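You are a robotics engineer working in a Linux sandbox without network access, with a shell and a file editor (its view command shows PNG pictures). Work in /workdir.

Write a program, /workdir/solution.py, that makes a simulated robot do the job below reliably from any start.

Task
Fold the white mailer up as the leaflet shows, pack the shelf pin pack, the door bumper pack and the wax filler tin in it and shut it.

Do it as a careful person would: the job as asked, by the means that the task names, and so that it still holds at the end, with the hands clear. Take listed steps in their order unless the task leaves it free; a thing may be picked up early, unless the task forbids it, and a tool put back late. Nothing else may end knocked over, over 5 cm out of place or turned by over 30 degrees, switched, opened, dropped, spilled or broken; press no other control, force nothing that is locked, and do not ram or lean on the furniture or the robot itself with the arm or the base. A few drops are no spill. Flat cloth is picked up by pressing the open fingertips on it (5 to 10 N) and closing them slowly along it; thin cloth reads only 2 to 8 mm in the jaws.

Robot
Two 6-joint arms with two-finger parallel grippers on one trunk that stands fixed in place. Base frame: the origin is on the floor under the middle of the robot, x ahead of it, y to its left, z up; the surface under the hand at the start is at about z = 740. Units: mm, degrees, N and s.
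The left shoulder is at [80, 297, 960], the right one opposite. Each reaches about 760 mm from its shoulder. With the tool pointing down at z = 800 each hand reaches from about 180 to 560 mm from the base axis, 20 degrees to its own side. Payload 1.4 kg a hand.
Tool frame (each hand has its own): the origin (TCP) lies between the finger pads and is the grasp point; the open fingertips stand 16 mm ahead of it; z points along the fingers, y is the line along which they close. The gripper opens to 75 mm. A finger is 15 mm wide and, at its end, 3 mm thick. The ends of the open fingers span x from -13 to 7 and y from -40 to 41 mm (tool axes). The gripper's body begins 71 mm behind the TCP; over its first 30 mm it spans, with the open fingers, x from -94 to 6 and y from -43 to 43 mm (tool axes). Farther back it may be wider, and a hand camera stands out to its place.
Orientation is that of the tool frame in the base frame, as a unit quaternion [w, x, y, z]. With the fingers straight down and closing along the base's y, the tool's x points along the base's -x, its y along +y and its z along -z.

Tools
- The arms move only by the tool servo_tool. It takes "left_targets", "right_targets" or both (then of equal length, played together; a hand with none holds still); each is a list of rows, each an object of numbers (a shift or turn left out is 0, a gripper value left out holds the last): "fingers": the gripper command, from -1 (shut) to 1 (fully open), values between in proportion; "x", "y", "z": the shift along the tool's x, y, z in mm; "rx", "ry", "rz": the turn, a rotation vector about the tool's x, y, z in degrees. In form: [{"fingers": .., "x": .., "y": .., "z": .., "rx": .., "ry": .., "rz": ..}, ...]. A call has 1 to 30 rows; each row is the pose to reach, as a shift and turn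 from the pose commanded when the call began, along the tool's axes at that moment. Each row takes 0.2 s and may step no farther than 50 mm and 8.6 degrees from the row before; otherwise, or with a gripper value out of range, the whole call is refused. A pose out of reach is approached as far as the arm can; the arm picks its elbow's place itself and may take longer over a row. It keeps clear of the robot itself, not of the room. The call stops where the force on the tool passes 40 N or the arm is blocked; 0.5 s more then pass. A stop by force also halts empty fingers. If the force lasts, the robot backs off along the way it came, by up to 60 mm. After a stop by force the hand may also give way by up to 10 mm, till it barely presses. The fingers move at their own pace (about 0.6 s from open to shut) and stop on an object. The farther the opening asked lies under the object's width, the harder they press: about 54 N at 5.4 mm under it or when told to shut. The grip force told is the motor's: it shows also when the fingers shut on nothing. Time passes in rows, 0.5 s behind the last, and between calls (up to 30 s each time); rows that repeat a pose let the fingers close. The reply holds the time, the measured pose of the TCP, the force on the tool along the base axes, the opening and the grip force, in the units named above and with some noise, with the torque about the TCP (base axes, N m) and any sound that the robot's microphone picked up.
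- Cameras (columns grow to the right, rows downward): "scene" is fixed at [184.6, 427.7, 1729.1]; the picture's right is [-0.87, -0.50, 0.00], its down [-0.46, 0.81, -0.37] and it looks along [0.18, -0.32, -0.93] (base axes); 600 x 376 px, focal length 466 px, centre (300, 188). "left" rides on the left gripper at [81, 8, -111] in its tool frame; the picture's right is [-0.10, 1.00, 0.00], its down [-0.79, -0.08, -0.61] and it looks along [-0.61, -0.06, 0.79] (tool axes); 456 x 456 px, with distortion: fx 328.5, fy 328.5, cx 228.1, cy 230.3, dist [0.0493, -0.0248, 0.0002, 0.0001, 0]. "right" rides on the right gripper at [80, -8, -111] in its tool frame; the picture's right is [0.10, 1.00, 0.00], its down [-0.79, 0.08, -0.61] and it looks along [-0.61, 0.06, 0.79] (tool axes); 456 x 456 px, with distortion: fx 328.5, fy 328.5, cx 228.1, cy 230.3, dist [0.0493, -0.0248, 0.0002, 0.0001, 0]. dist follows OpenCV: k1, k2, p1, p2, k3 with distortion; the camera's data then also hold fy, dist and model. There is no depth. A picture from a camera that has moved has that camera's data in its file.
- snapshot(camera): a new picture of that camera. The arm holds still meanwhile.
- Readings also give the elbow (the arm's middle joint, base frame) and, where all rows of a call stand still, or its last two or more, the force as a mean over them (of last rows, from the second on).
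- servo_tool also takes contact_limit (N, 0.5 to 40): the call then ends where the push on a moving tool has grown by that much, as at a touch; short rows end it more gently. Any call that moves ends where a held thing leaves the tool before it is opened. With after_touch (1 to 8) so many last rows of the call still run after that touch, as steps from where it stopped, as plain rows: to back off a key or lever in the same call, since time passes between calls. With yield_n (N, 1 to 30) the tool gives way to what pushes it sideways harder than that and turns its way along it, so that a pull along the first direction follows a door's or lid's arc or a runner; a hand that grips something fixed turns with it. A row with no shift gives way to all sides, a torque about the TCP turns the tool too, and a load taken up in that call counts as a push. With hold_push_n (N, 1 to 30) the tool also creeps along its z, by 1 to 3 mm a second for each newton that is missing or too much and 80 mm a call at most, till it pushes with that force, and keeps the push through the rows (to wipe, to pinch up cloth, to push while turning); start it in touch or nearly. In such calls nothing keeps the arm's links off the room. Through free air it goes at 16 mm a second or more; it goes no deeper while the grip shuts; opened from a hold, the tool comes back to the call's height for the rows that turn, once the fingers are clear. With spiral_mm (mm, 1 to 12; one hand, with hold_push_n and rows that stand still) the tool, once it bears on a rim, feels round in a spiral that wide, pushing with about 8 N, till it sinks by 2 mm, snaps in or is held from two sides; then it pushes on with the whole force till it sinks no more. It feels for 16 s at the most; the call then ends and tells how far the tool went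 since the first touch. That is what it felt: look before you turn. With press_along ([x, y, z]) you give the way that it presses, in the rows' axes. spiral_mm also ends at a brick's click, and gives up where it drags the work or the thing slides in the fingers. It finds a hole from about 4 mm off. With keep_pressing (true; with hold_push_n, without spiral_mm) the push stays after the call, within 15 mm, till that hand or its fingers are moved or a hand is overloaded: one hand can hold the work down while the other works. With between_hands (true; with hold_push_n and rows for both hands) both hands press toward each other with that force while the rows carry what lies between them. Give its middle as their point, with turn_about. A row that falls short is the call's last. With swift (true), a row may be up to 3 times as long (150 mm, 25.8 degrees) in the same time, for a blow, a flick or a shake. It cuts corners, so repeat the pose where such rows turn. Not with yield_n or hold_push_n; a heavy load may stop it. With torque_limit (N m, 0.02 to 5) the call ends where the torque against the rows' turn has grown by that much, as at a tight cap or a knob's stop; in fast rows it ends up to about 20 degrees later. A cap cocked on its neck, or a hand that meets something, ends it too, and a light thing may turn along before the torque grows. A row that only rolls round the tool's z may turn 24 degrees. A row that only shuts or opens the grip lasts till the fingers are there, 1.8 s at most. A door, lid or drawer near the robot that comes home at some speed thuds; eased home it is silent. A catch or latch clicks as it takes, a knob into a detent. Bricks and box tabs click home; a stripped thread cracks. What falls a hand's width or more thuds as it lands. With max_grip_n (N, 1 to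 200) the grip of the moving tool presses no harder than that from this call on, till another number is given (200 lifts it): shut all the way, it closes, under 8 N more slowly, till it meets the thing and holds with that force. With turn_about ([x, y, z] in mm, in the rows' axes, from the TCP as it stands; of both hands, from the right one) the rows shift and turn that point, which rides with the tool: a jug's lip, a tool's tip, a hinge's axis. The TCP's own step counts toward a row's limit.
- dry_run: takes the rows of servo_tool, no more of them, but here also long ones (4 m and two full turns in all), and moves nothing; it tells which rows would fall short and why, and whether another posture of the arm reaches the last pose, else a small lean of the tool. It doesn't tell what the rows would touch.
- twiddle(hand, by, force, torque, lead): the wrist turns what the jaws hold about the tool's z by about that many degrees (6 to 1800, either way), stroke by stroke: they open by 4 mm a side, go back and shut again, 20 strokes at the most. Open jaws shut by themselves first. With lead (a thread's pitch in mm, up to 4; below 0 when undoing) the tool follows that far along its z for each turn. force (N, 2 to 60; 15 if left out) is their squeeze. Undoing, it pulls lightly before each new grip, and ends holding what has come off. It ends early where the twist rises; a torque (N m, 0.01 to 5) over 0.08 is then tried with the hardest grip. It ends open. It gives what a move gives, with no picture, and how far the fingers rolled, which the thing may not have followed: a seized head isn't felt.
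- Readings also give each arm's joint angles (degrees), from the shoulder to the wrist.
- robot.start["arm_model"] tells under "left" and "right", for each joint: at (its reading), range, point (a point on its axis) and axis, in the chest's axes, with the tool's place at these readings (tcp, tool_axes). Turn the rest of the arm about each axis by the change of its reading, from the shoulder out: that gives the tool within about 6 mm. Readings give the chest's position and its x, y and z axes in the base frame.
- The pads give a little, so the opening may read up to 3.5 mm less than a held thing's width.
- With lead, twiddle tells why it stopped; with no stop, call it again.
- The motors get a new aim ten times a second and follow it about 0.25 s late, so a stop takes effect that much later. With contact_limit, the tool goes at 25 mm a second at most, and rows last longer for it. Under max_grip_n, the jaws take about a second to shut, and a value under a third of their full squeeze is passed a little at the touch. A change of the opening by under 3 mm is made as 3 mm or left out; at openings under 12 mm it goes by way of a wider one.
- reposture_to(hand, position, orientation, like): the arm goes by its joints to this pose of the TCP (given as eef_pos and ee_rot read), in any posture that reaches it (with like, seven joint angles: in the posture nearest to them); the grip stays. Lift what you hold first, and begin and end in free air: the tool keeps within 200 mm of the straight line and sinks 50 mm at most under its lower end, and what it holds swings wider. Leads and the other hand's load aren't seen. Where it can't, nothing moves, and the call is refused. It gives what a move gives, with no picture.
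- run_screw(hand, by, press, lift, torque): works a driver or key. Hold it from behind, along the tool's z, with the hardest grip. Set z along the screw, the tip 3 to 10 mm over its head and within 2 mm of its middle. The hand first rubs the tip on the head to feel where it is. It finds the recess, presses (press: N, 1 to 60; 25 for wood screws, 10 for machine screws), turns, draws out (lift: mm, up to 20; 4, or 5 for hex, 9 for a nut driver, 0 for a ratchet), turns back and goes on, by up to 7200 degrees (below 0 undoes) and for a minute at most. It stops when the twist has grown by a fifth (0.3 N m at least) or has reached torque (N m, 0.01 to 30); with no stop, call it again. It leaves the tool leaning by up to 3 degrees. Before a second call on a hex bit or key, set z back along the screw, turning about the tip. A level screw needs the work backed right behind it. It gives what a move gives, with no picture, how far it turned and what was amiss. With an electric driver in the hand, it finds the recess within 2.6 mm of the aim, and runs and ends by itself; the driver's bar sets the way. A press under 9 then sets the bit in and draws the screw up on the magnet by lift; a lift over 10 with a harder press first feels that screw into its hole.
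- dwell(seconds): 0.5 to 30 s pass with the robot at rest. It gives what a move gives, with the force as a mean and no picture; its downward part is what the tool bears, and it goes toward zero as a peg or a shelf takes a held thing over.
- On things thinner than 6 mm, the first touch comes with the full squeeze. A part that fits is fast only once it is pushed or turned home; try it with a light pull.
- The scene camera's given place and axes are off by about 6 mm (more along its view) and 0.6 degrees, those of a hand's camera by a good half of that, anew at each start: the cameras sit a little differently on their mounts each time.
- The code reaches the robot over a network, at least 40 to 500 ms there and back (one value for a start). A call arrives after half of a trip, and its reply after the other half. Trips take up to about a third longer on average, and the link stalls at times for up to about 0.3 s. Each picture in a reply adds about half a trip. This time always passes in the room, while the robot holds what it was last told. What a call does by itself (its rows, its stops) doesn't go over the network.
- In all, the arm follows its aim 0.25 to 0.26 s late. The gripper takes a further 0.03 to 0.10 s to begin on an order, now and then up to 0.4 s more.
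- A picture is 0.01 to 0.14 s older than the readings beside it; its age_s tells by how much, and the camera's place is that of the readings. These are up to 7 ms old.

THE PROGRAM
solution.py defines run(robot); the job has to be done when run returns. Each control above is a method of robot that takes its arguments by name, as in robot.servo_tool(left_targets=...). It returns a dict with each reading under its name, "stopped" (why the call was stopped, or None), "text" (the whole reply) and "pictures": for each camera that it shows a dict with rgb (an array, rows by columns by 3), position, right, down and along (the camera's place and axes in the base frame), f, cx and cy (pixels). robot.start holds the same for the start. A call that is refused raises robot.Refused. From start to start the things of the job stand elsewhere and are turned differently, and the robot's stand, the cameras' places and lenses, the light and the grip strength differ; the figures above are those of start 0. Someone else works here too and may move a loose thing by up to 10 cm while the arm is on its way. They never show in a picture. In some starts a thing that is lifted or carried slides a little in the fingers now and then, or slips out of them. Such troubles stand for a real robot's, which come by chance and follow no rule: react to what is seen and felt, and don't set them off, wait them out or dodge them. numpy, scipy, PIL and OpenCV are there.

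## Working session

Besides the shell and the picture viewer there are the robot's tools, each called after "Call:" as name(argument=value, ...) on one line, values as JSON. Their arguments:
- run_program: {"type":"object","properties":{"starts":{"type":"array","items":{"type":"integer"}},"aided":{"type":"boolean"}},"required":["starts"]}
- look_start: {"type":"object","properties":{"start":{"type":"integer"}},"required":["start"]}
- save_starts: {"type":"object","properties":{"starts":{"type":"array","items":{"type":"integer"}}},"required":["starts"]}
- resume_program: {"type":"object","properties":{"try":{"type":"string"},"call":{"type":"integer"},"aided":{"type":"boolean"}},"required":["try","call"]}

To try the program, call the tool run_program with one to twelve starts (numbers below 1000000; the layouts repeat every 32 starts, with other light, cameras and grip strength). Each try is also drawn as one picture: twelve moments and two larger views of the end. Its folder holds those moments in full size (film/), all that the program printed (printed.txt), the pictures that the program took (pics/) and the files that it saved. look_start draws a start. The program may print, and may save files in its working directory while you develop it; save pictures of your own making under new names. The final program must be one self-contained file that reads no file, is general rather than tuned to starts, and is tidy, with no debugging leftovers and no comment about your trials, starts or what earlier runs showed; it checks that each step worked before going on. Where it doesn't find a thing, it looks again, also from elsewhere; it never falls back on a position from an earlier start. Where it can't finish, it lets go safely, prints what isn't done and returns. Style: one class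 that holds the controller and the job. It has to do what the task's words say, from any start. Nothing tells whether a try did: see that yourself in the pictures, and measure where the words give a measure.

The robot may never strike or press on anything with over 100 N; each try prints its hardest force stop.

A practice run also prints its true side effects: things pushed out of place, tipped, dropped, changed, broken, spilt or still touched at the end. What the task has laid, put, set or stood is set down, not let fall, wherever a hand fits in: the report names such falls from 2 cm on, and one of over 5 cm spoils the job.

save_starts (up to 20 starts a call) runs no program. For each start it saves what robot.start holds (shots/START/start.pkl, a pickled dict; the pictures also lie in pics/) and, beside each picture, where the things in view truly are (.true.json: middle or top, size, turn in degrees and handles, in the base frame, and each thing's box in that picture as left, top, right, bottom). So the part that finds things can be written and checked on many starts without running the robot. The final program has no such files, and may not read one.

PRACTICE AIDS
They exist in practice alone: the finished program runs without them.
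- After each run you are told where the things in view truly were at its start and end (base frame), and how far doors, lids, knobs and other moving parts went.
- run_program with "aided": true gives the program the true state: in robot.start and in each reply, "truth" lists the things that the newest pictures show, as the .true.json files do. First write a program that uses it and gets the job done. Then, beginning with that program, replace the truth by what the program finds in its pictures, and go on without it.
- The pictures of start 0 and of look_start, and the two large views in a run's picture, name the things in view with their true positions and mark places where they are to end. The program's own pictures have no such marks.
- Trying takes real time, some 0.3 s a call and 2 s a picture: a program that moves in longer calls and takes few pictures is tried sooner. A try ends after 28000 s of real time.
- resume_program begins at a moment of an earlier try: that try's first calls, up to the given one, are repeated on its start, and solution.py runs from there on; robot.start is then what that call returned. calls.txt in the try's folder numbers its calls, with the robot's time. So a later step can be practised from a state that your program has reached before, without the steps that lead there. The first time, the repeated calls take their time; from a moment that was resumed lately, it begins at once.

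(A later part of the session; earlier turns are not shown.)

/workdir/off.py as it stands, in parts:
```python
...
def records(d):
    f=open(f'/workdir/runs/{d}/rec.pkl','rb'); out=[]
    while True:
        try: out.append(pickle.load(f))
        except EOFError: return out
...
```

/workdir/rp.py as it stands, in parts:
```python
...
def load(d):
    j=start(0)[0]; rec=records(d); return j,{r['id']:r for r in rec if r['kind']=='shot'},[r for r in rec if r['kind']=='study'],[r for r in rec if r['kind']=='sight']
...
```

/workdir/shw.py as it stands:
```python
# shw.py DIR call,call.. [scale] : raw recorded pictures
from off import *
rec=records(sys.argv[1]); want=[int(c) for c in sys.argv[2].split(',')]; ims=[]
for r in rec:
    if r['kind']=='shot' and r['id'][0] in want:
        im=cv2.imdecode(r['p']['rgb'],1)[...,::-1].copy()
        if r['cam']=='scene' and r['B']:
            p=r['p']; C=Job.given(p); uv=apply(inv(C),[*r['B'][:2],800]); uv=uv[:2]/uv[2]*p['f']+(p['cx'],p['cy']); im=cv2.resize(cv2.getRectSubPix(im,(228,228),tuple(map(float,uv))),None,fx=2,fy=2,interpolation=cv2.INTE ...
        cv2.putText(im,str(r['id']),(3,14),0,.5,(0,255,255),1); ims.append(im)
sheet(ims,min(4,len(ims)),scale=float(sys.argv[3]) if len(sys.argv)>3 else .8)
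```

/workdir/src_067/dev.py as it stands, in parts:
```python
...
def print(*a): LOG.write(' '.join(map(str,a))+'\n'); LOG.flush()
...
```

View /workdir/v/a.png

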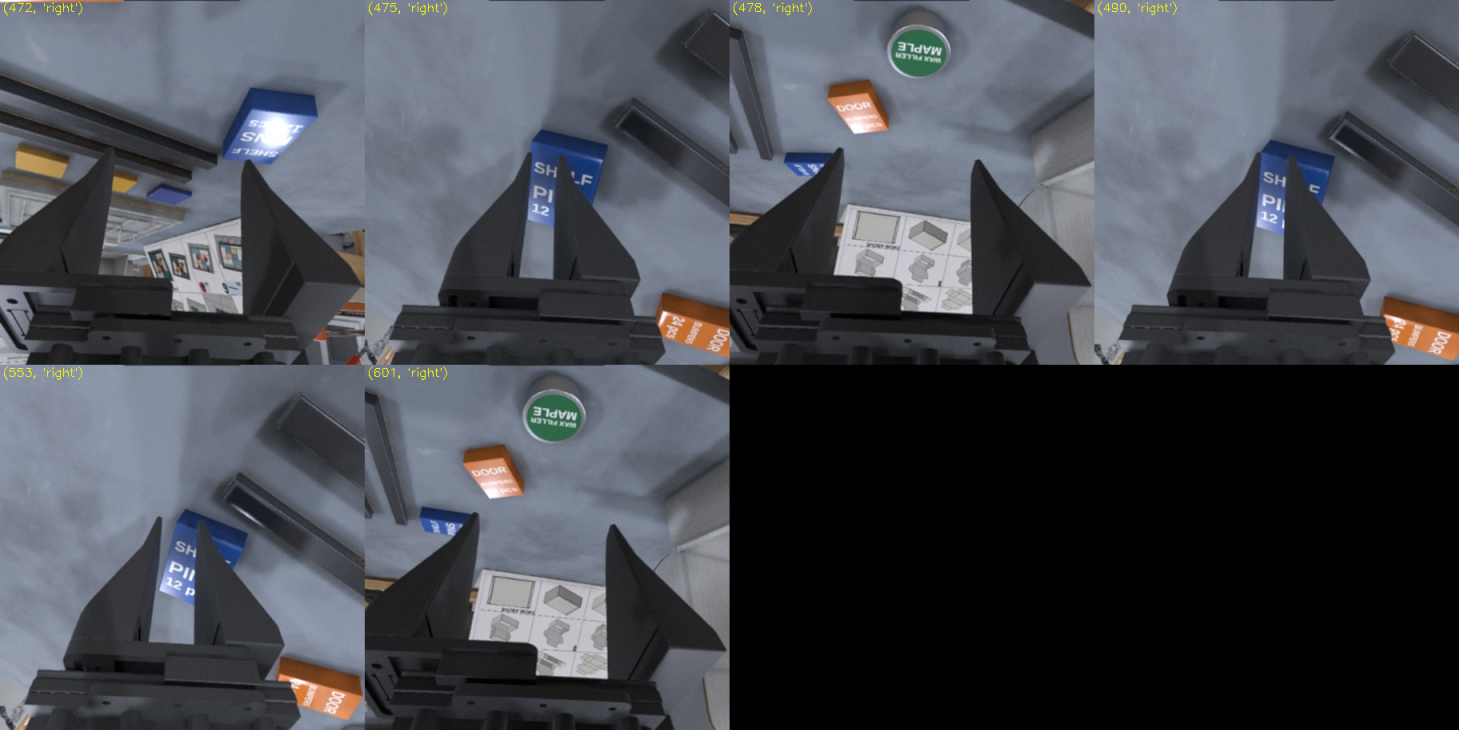

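```bash
cd /workdir && cat src/b_motion.py
```

```text
class Job:
    def __init__(self, robot):
        self.robot = robot
        self.reply = robot.start
        self.bracket = {h: inv(self.read(h)) @ self.given(robot.start['pictures'][h]) for h in SIGN}
        self.error = {'scene': np.zeros(6), L: np.zeros(18), R: np.zeros(18)}   # of camera, joints and shoulder
        self.stand = {h: self.footing(h) for h in SIGN}
        self.sent = {h: self.read(h) for h in SIGN}       # the pose that the robot was last told
        self.q = {h: self.joints(h) for h in SIGN}        # the joint angles last aimed at
        self.way = {h: np.zeros(6) for h in SIGN}         # the way that each joint last went
        self.trim = {h: np.zeros(6) for h in SIGN}
        self.force = {h: np.zeros(3) for h in SIGN}       # what each hand is to press with ...
        self.contact = {h: TIP for h in SIGN}             # ... at this point of the tool
        self.gap = {h: 75.0 for h in SIGN}
        self.told = dict.fromkeys(SIGN)                   # the opening that the robot was last told
        self.heard = ''
        self.bench = (385, 170, -90)                      # where both hands reach the mailer best
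        self.box = flat(*self.bench)
        self.angle = dict.fromkeys(PANELS, 0.0)
        self.doubt = {}                                   # how far off the angle of each bent flap may be
        self.things = {}                                  # name: (x, y, yaw) of what is still to be packed
        self.load = None                                  # the thing in the right hand and the pose that took it
        self.near = self.far = self.left = self.right = 0     # how far the table is known to be free

    # ---------------------------------------------------------------- arms

    def read(self, hand):
        w, x, y, z = self.reply[hand + '_ee_rot']
        return pose(Rotation.from_quat([x, y, z, w]).as_matrix(), self.reply[hand + '_eef_pos'])

    def joints(self, hand, read=None):
        """The joint angles behind the play in the gears, for a pose as the motors tell it."""
        q = inverse(hand, self.read(hand) if read is None else read)[0]
        return q - BACKLASH * np.clip(2 * (inverse(hand, self.sent[hand])[0] - q) / STICTION, -1, 1)

    def footing(self, hand):
        """Where the arm truly stands. Its errors are counted about the tool's home, as they cancel there."""
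        told, bent = (forward(hand, HOME + offset)[:3, 3] for offset in (0, self.error[hand][6:12]))
        return shift(*told) @ awry(self.error[hand][12:]) @ ry(-0.65) @ shift(*-bent)

    def limbs(self, hand, q):
        """True frames of the joints and of the tool."""
        return self.stand[hand] @ links(hand, HOME + GEARING * (q - HOME) + self.error[hand][6:12])

    def place(self, hand, q):
        return self.limbs(hand, q)[-1]

    def reach(self, hand, T):
        """Joint angles that truly give a tool pose, and how much room is left to any limit of the arm."""
        q, room = inverse(hand, inv(self.stand[hand]) @ T)
        q = HOME + (q - HOME - self.error[hand][6:12]) / GEARING
        return q, min(room, (q - LIMITS[:, 0]).min(), (LIMITS[:, 1] - q).min())

    def actual(self, hand):
        return self.place(hand, self.joints(hand))

    def aim(self, hand):
        return self.place(hand, self.q[hand])

    def opening(self, hand):
        return self.reply[hand + '_finger_gap']

    def solve(self, hand, T):
        """Joint angles for a tool pose. At the edge of the reach the tool leans a little about its fingertips."""
        tip = apply(T, TIP)
        pivot = shift(*tip) @ rz(heading(tip[:2] - (60, 300 * SIGN[hand])))
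        for lean in sorted(range(-14, 15), key=abs):
            q, room = self.reach(hand, pivot @ ry(lean) @ inv(pivot) @ T)
            if room >= 1:
                return q
        raise Trouble(f'the {hand} hand cannot reach {tip.round()}')

    def choose(self, hand, options, poses, room=6, over=0):
        """The first option whose poses the hand reaches with room to spare and with its body
        that much over the table, else the roomiest."""
        return max(options, key=lambda option: min(
            room, *(min(self.reach(hand, T)[1], headroom(T) - over) for T in poses(*option))))

    def play(self, paths, gaps=None, forces=None, **options):
        """Runs paths of joint angles. The aims lead the soft joints by their friction
        and by what it takes to press with the wanted force."""
        aims, fingers = {}, {}
        for hand, path in paths.items():
            before = self.force[hand]
            after = np.array((forces or {}).get(hand, before), float)
            aims[hand] = [inverse(hand, self.sent[hand])[0]]
            for i, q in enumerate(path):
                last = self.force[hand]
                self.force[hand] = before + (after - before) * min(1, (i + 1) / np.clip(len(path) - 1, 1, 3))
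                self.way[hand] = np.clip(self.way[hand] + (q - self.q[hand]) / 0.2, -1, 1)
                self.q[hand] = q
                J = jacobian(hand, q, self.contact[hand])
                give = np.degrees(np.r_[self.force[hand] @ J[:, :3], min(last, self.force[hand], key=norm) @ J[:, 3:]] / STIFFNESS)
                aim = q + STICTION * self.way[hand] + self.trim[hand] + give
                for _ in range(20 if norm(give) else 0):  # the robot takes no aim in its bench or far from the tool
                    far = norm((forward(hand, aim) - forward(hand, q))[:3, 3]) > 128
                    if not far and clearance({hand: aim}) > 4:
                        break
                    aim -= give / 20 * np.repeat([far, 1], 3)
                aims[hand].append(np.clip(aim, LIMITS[:, 0] + 1, LIMITS[:, 1] - 1))
            wanted = (gaps or {}).get(hand)
            fingers[hand] = np.broadcast_to(self.gap[hand] if wanted is None else wanted, len(path))
            self.gap[hand] = fingers[hand][-1]
        self.stream([{h: (forward(h, aims[h][i + 1]), fingers[h][i]) for h in paths}
                     for i in range(len(path))], options)

    def stream(self, rows, options):
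        """Sends rows of {hand: (pose, opening)} in as many calls as it takes. A stop makes both
        hands forget their aims; after a harmless one they take them up again."""
        idle, repeated = {h: (self.sent[h], self.gap[h]) for h in SIGN if h not in rows[0]}, False
        for _ in range(40):
            fine, before = [], self.sent
            for row in rows:
                steps = [inv(before[h]) @ T for h, (T, _) in row.items()]
                n = int(max(max(norm(D[:3, 3]) / 45, norm(turn_of(D)) / 8.2) for D in steps)) + 1
                fine += [{h: (blend(before[h], T, (i + 1) / n), gap) for h, (T, gap) in row.items()} for i in range(n)]
                before = {h: T for h, (T, _) in row.items()}
            targets = {}
            for row in fine[:30]:
                for hand, (T, gap) in row.items():
                    D = inv(self.sent[hand]) @ T
                    values = dict(zip(('x', 'y', 'z', 'rx', 'ry', 'rz'), map(float, [*D[:3, 3], *turn_of(D)])))
                    if hand not in idle and (gap != self.told[hand] or 'max_grip_n' in options):
                        values['fingers'], self.told[hand] = float(np.clip(gap / 37.5 - 1, -1, 1)), gap
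                    targets.setdefault(hand + '_targets', []).append(values)
            self.reply = self.robot.servo_tool(**targets, **options)
            self.heard += self.reply.get('heard', '')
            stopped = self.reply['stopped']
            short = [key for key in self.reply if 'out of reach' in key]
            done = min(30, len(fine))
            self.sent.update({hand: T for hand, (T, _) in fine[done - 1].items()})
            lost = [hand for hand in SIGN if stopped or any(hand in key for key in short)]
            self.sent.update({hand: self.read(hand) for hand in lost})
            self.told.update(dict.fromkeys(lost))
            if short and not (stopped or repeated) and all(norm((self.actual(h) - self.aim(h))[:3, 3]) < 25 for h in lost):
                rows, repeated = fine[-1:] * 3, True      # the hand has got there, and only its aim is lost
                continue
            if short or (stopped and 'left the tool' not in stopped):
                for hand in lost:
                    self.q[hand], self.force[hand] = self.joints(hand), np.zeros(3)
                raise Trouble(stopped or f'{short[0]}: {self.reply[short[0]]}')
            rows = fine[done:]
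            if stopped:
                found = re.search(r'row (\d+)', stopped)
                rows = [{**idle, **row} for row in fine[min(int(found[1]) if found else done, len(fine) - 1):]]
                options = {key: value for key, value in options.items() if key != 'max_grip_n'}
            if not rows:
                return
        raise Trouble('a move does not come to its end')

    def move_both(self, goals, gaps=None, forces=None, step=30, swing=6, by_joints=False, wait=0, **options):
        """Leads each hand through its list of poses; an opening may be given for each pose."""
        gaps = gaps or {}
        paths, fingers = {h: [] for h in goals}, {h: [] for h in goals}
        at, opening = {h: self.aim(h) for h in goals}, dict(self.gap)
        for k in range(len(next(iter(goals.values())))):
            def between(h, t):
                if by_joints:
                    return self.place(h, (1 - t) * self.reach(h, at[h])[0] + t * self.solve(h, goals[h][k]))
                return blend(at[h], goals[h][k], t)

            parts = [inv(between(h, i / 4)) @ between(h, (i + 1) / 4) for h in goals for i in range(4)]
            n = int(4 * max(max(norm(D[:3, 3]) / step, norm(turn_of(D)) / swing) for D in parts) - 1e-3) + 1
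            for h in goals:
                paths[h] += [self.solve(h, between(h, (i + 1) / n)) for i in range(n)]
                if np.ndim(gaps.get(h)):
                    fingers[h] += list(np.linspace(opening[h], gaps[h][k], n + 1)[1:])
                    opening[h] = gaps[h][k]
                else:
                    fingers[h] += [self.gap[h] if gaps.get(h) is None else gaps[h]] * n
                at[h] = goals[h][k]
        self.play({h: p + p[-1:] * wait for h, p in paths.items()},
                  {h: f + f[-1:] * wait for h, f in fingers.items()}, forces, **options)

    def move(self, hand, poses, gap=None, force=None, **options):
        self.move_both({hand: poses if isinstance(poses, list) else [poses]}, {hand: gap},
                       None if force is None else {hand: force}, **options)

    def press(self, hand, down, rows=4):
        self.play({hand: [self.q[hand]] * rows}, forces={hand: (0, 0, -down)})

    def fingers(self, hand, gap, rows=2, **options):
        self.play({hand: [self.q[hand]] * rows}, {hand: gap}, **options)

    def dwell(self, seconds):
        """A crease that is held for a while keeps more of its bend."""
        self.reply = self.robot.dwell(seconds=seconds)
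        self.heard += self.reply.get('heard', '')

    def grip(self, hand, newtons):
        """Shuts the fingers where they are and tells the opening."""
        self.fingers(hand, 0, rows=4, max_grip_n=newtons)
        return self.opening(hand)

    def settle(self, hand):
        """Works off what is left of the hand's error in free air."""
        for _ in range(2):
            if norm(apply(self.actual(hand), TIP) - apply(self.aim(hand), TIP)) < 1.2:
                return
            error = self.q[hand] - self.joints(hand)
            slack = inverse(hand, self.sent[hand])[0] - self.joints(hand)
            self.way[hand] = np.where(abs(error) > 0.08, np.sign(error), np.clip(slack / STICTION, -1, 1))
            self.trim[hand] += np.where(error * slack > 0, np.clip(slack - STICTION * self.way[hand], -1, 1)
                                        * (abs(slack) > STICTION), 0)
            self.play({hand: [self.q[hand]]})

    def relax(self, hand):
        """Aims the hand at where it is, so that it no longer strains at what it touches."""
        self.q[hand], self.way[hand], self.trim[hand] = self.joints(hand), np.zeros(6), np.zeros(6)
        self.play({hand: [self.q[hand]] * 2}, forces={hand: (0, 0, 0)})

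    def close_in(self, goals, most):
        """Moves the aims on by what the loaded fingertips fall short of their goals."""
        for _ in range(2):
            lag = {h: apply(T, TIP) - apply(self.actual(h), TIP) for h, T in goals.items()}
            self.move_both({h: [shift(*np.clip(lag[h], -np.array(most), most)) @ self.aim(h)] for h in goals}, step=8, wait=1)

    def raised(self, T, height):
        return shift(z=max(0, TABLE + height - apply(T, TIP)[2])) @ T

    def travel(self, goals, gaps=None, height=100, **options):
        """Takes hands up to a height, across and down to their goals; round by their own
        sides where the direct way is too narrow."""
        for hand in goals:
            self.trim[hand], self.contact[hand] = np.zeros(6), TIP
        if any(norm(self.force[h]) or apply(self.aim(h), TIP)[2] < TABLE + height - 5 for h in goals):
            self.move_both({h: [self.raised(self.aim(h), height)] for h in goals}, forces={h: (0, 0, 0) for h in goals})
        stops = {h: [self.raised(T, height), T] for h, T in goals.items()}
        over = {h: self.solve(h, stops[h][0]) for h in goals}
        room = [clearance({**self.q, **{h: (1 - t) * self.q[h] + t * over[h] for h in goals}}) for t in np.linspace(0, 1, 15)]
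        if min(room) < min(room[0], room[-1], 8) - 3 or any(self.parked(h) for h in goals):
            stops = {h: [self.aside(h)] + stops[h] for h in goals}
        self.move_both(stops, gaps, step=42, swing=8, by_joints=True, wait=2, **options)

    def aside(self, hand):
        return shift(270, 400 * SIGN[hand], TABLE + 200) @ tool(180)

    def nook(self, hand):
        """Where a hand waits: swung out so far that the arm hides nothing from the scene camera."""
        shoulder = shift(60, 300 * SIGN[hand])
        return shoulder @ rz({L: 70, R: -30}[hand]) @ inv(shoulder) @ self.aside(hand)

    def parked(self, hand):
        return norm((self.aim(hand) - self.nook(hand))[:3, 3]) < 20

    def park(self, *hands, height=100):
        hands = [hand for hand in hands if not self.parked(hand)]
        if hands:
            self.travel({h: self.aside(h) for h in hands}, height=height)
            self.move_both({h: [self.nook(h)] for h in hands}, step=42, swing=8, by_joints=True)

    # ---------------------------------------------------------------- the mailer's geometry

    def hinge(self, name, angle=None, box=None):
        """Frame of a panel's crease."""
        parent, frame, _ = PANELS[name]
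        if parent is None:
            return (self.box if box is None else box) @ frame
        return self.panel(parent, angle, box) @ frame

    def panel(self, name, angle=None, box=None):
        return self.hinge(name, angle, box) @ ry(-(angle or self.angle)[name])

    def touches(self, hand, postures, margin):
        """Whether an arm comes that near to a raised flap in any of these postures."""
        balls = [spheres(hand, self.limbs(hand, q)) for q in postures]
        middles, radii = np.vstack([p for p, _ in balls]), np.hstack([r + margin for _, r in balls])
        for name, (_, _, outline) in PANELS.items():
            frame = self.panel(name)
            p = apply(inv(frame), middles)
            beyond = np.maximum(0, np.maximum(np.min(outline, 0) - p[:, :2], p[:, :2] - np.max(outline, 0)))
            if frame[2, 2] < 0.99 and (np.hypot(norm(beyond), p[:, 2]) < radii).any():
                return True
        return False

    def across(self, H, x, z, tilt, along=0, lean=0, aside=0):
        """Tool pose that closes across the crease H. The point `aside` from the middle of the
        fingertips toward the crease's parent lies at (x, z), and `along` farther from the robot
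        than the crease's origin. The body tilts over the parent and leans toward the robot."""
        away = np.sign(H[0, 1] - H[1, 1] / 3)
        return H @ shift(x, along * away, z) @ ry(-tilt) @ shift(aside) @ tool(-90 * away, lean, -90 * away)
```

```bash
cd /workdir && cat src/dev.py; python3 - <<'E'
import pickle
f=open('runs/067_start217/states.pkl','rb')
s=pickle.load(f)
print(type(s), len(s))
E
```

```text
Job.STEPS=['calibrate','clear','turn','front','carry','front_ears','crease_sides','back_ears','left_side','right_side','pack','wings','tuck','lid']
FIRST=FIRST or 'calibrate'
import sys, pickle, traceback, builtins, time
np.set_printoptions(precision=1,suppress=True,linewidth=200)
LOG=open('log.txt','w')
def print(*a): LOG.write(' '.join(map(str,a))+'\n'); LOG.flush()
REC=open('rec.pkl','wb')
def tname(n):
    n=n[13:].replace(' wall top',' top').replace(' wall','').replace('lid wing','wing').replace(' flap','')
    return n
def short(n): return ''.join(w[0] for w in n.split()) if ' ' in n else n
class Proxy:
    def __init__(s,r,n): s.r=r; s.n=n; s.start=r.start; s.Refused=r.Refused; s.truth={}; s.age={}; s.B=None; s.eat(r.start)
    def eat(s,r):
        for t in r.get('truth',[]):
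            if 'now' in t and t['name'].startswith('white mailer '): s.truth[tname(t['name'])]=t['now']; s.age[tname(t['name'])]=s.n
            if t['name']=='white mailer': s.B=(*t['centre'][:2],t['yaw'],t['tilt'])
            if not t['name'].startswith('white'): s.truth[t['name']]=t
    def __getattr__(s,name):
        def call(**k):
            r=getattr(s.r,name)(**k); s.n+=1; s.eat(r)
            if r.get('stopped') or r.get('heard'): print(f'  [{s.n}] !!',(r.get('stopped') or '')[:70],r.get('heard',''))
            return r
        return call
class Dev(Job):
    seen={}; bias=None
    def note(s,tag,hand=None):
        p=s.robot; ch={k:v for k,v in p.truth.items() if k in PANELS and abs(v-s.seen.get(k,0))>(0.5 if k in('back','front') else 1.4)}; s.seen.update(ch); o=''
        if p.B and norm(np.subtract(p.B,s.seen.get('B',0)))>1.9: s.seen['B']=p.B; o=f' B{tuple(round(v) for v in p.B)}'.replace(', ',',')
        if hand:
            Bi=inv(s.box); t=apply(Bi@s.actual(hand),TIP); e=t-apply(Bi@s.aim(hand),TIP); I=lambda v:'['+' '.join(map(str,v.round().astype(int)))+']'
            o=f'{hand[0]} {I(t)} e{I(e)} F{I(Bi[:3,:3]@s.reply[hand+"_force"])} g{s.opening(hand)}/{s.reply[hand+"_grip_force"]:.0f}'+o
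        print(f'[{p.n}] {tag}',o,*[f'{short(k)}:{v:.0f}' for k,v in ch.items()])
    def report(s):
        if s.robot.B: print('   items',*[f"{k[:4]} {apply(inv(flat(*s.robot.B[:3])),t['centre']).round()} {wrap(t['yaw']-s.robot.B[2]):.0f} t{t['tilt']}" for k,t in s.robot.truth.items() if k in SIZES])
    def troubled(s,t):
        print(f'  [{s.robot.n}] TROUBLE',str(t)[:110],'@',' '.join(f'{f.name}:{f.lineno}' for f in traceback.extract_tb(t.__traceback__)[::-1] if f.name not in('stream','play','move','move_both','attempt','<listcomp>')))
        for c in ('scene',L,R): s.shoot(c)
        s.note('then',L); s.note('then',R)
    def keepit(s,**k): pickle.dump(k,REC); REC.flush()
    def develop(s,cam,p):
        shot=Job.develop(s,cam,p); r=s.robot; shot.id=(r.n,cam)
        s.keepit(kind='shot',id=shot.id,cam=cam,p={**p,'rgb':cv2.imencode('.jpg',np.asarray(p['rgb']),[1,97,0x7,0x111111])[1]},reply={k:v for k,v in s.reply.items() if k not in('pictures','truth','text')},
            sent=dict(s.sent),truth=dict(r.truth),B=r.B,box=s.box,angle=dict(s.angle),bracket=s.bracket,error=s.error)
        return shot
    def study(s,shots,doubt):
        p=s.robot; before=dict(s.doubt); fresh={k:v for k,v in p.truth.items() if k in PANELS and p.age.get(k,-9)>=p.n-len(shots)}; box0=s.box
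        who=[f.name for f in traceback.extract_stack()[::-1] if f.name not in('study','look','measure','approach')][0]
        s.keepit(kind='study',ids=[x.id for x in shots],box=s.box,angle=dict(s.angle),doubt=before,arg=doubt,truth=fresh,B=p.B,error=s.error,bias=s.bias,who=who)
        t0=time.process_time(); o=''
        try: share=Job.study(s,shots,doubt); o+=f'{share:.2f}'
        except Trouble:
            if not (FIX and p.B): raise
            o+='LOST'
        if p.B:
            e=unflat(s.box)-p.B[:3]-(0 if s.bias is None else s.bias); e[2]=wrap(e[2]); o+=f' e{e}' if abs(e).max()>2 else ''
            if FIX and s.bias is not None and (abs(e)>(6,6,2.5)).any(): s.box=flat(*(p.B[:3]+s.bias)); o+=' FIXBOX'
        for k in PANELS:
            d=s.angle[k]-fresh.get(k,s.angle[k])
            if before.get(k,0)>4 or abs(d)>3: o+=f' {short(k)}={s.angle[k]:.0f}({d:+.0f}~{s.doubt.get(k,0):.0f})'+'?'*(k not in fresh)
            if FIX and k in before and abs(d)>5 and not (s.doubt[k]>4 and who in('pinch_up','stand_up','twist_in','raise_back')): s.angle[k]=fresh[k]; o+='FIX'
        s.note(f'look {who} {o}'+(f' {time.process_time()-t0:.0f}s' if time.process_time()-t0>3 else ''))
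        return share
    def sight(s,name,shots,middle=(480,-40),span=360):
        p=s.robot; s.keepit(kind='sight',name=name,ids=[x.id for x in shots],middle=middle,span=span,box=s.box,angle=dict(s.angle),truth=p.truth.get(name),error=s.error,bias=s.bias)
        ok=Job.sight(s,name,shots,middle,span); t=p.truth.get(name); o=''
        if ok and t:
            b=np.zeros(3) if s.bias is None else s.bias; tr=np.array([*t['centre'][:2],t.get('yaw',0)])+b; e=s.things[name]-tr; e[2]=wrap(2*e[2])/2*(name!=TIN); o=f'e{e.round()}'
            if FIX and abs(e).max()>20: s.things[name]=tuple(tr); o+=' FIX'
        print(f'[{p.n}] sight {name[:4]}',np.round(s.things[name]) if ok else 'NONE',o); return ok
    def calibrate(s):
        shots=Job.calibrate(s)
        if s.robot.B: s.bias=unflat(s.box)-s.robot.B[:3]; s.bias[2]=0
        print('  bias',s.bias,'L',s.error[L][6:12],'R',s.error[R][6:12],'edge',s.table_edge(shots)); return shots
    def table_side(s,shots):
        y=Job.table_side(s,shots); print('  side',y); return y
def run(robot):
    st=pickle.loads(STATE) if STATE else None
    p=Proxy(robot,st['n'] if st else 0)
    if st: p.start={**robot.start,'pictures':{h:robot.snapshot(camera=h)['pictures'][h] for h in SIGN}}; p.n+=2
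    j=Dev(p); states={}
    if st: j.__dict__.update(st['job']); p.truth={**st['truth'],**p.truth}; p.B=p.B or st['B']; Dev.seen=dict(st['truth'])
    def keep(name):
        states[name]=pickle.dumps(dict(n=p.n,job={k:v for k,v in j.__dict__.items() if k not in('robot','reply','found')},truth=p.truth,B=p.B)); pickle.dump(states,open('states.pkl','wb'))
    steps=Job.STEPS[Job.STEPS.index(FIRST):]
    try:
        for name in steps:
            keep(name); print(f'== {name} [{p.n}] t={j.reply["time_s"]:.0f}')
            if name==UNTIL: break
            j.attempt(getattr(j,'step_'+name),j.recover)
        else: keep('end'); print(f'== end [{p.n}] t={j.reply["time_s"]:.0f}')
    except Exception:
        print('  File '+' < '.join(f'{f.name}:{f.lineno}' for f in traceback.extract_tb(sys.exc_info()[2])[::-1])+'\n'+repr(sys.exc_info()[1]))
    return j
<class 'dict'> 11
```

```bash
cd /workdir && cat > t77.py <<'E'
from off import *
rec=records('067_start217')
for r in rec:
    if r['kind']=='shot' and r['id'][0] in (42,472,475,480,490,553):
        p=r['reply']; print(r['id'],p['right_finger_gap'],p['right_grip_force'],p['right_eef_pos'],p['right_force'],r['p'].get('age_s'))
E
python3 t77.py; python3 shw.py 067_start217 42,475 1.2; cat off.py | head -40
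```

```text
(42, 'right') 0.0 0.0 [708.1, -6.6, 806.5] [-1.7, -1.8, 1.4] 0.046
(472, 'right') 74.7 0.0 [578.4, -205.4, 818.3] [-3.3, -1.2, -0.2] 0.047
(475, 'right') 14.8 0.1 [678.6, -240.3, 795.0] [-5.6, -0.3, -0.2] 0.047
(480, 'right') 14.8 0.0 [680.9, -249.5, 794.9] [5.2, 0.9, 0.5] 0.043
(490, 'right') 15.8 0.0 [674.9, -252.0, 793.5] [-7.4, -0.9, -0.1] 0.018
(553, 'right') 21.2 0.1 [667.0, -254.1, 794.6] [-6.0, -0.7, -0.1] 0.042
# offline access to the sources
import glob,pickle,json,time,sys
exec(''.join(open(f).read() for f in sorted(glob.glob('/workdir/src/[a-f]_*.py'))))
np.set_printoptions(precision=1,suppress=True,linewidth=200)
def start(n):
    st=pickle.load(open(f'/workdir/shots/{n}/start.pkl','rb'))
    th={t['name']:t for g in glob.glob(f'/workdir/shots/{n}/pics/*.true.json') for t in json.load(open(g))['things']}
    return Job(SimpleNamespace(start=st)),st,th
def draw(j,shot,S=1,text=''):
    im=np.clip(shot.rgb[...,::-1],0,255).astype(np.uint8).copy(); im[shot.free==0]=im[shot.free==0]*np.array([.8,.8,1])+np.array([0,0,0])
    cs,_=cv2.findContours(shot.free,cv2.RETR_LIST,cv2.CHAIN_APPROX_NONE); cv2.drawContours(im,cs,-1,(160,0,160),1)
    im=cv2.resize(im,None,fx=S,fy=S,interpolation=cv2.INTER_CUBIC)
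    C=j.viewpoint(shot); o,P,g=visible_edges(j.frames(),shot,C)
    if len(o):
        uv=pixels(shot,C,P)[0]; off,cl,fr=steps_near(shot,uv,unit(g@C[:3,:2]),6); met=((abs(off)<2)&(cl>.1)).any(1)
        for p,m,f in zip(uv,met,fr):
            if f: cv2.circle(im,tuple((((p+.5)*S-.5)*8).round().astype(int).tolist()),10,(0,220,0) if m else (0,0,255),-1,cv2.LINE_AA,3)
    cv2.putText(im,text,(3,14),0,.5,(0,255,255),1)
    return im
def sheet(ims,cols,out='/workdir/v/a.png',scale=1):
    h=max(i.shape[0] for i in ims); w=max(i.shape[1] for i in ims); M=np.zeros((h*-(-len(ims)//cols),w*cols,3),np.uint8)
    for k,i in enumerate(ims): M[k//cols*h:k//cols*h+i.shape[0],k%cols*w:k%cols*w+i.shape[1]]=i
    cv2.imwrite(out,cv2.resize(M,None,fx=scale,fy=scale,interpolation=cv2.INTER_AREA))
def records(d):
    f=open(f'/workdir/runs/{d}/rec.pkl','rb'); out=[]
    while True:
        try: out.append(pickle.load(f))
        except EOFError: return out
def reshot(j,r):
    j.reply=r['reply']; j.sent=r['sent']; j.bracket=r['bracket']; s=j.develop(r['cam'],{**r['p'],'rgb':cv2.imdecode(r['p']['rgb'],1)}); s.r=r; s.id=r['id']; return s
```

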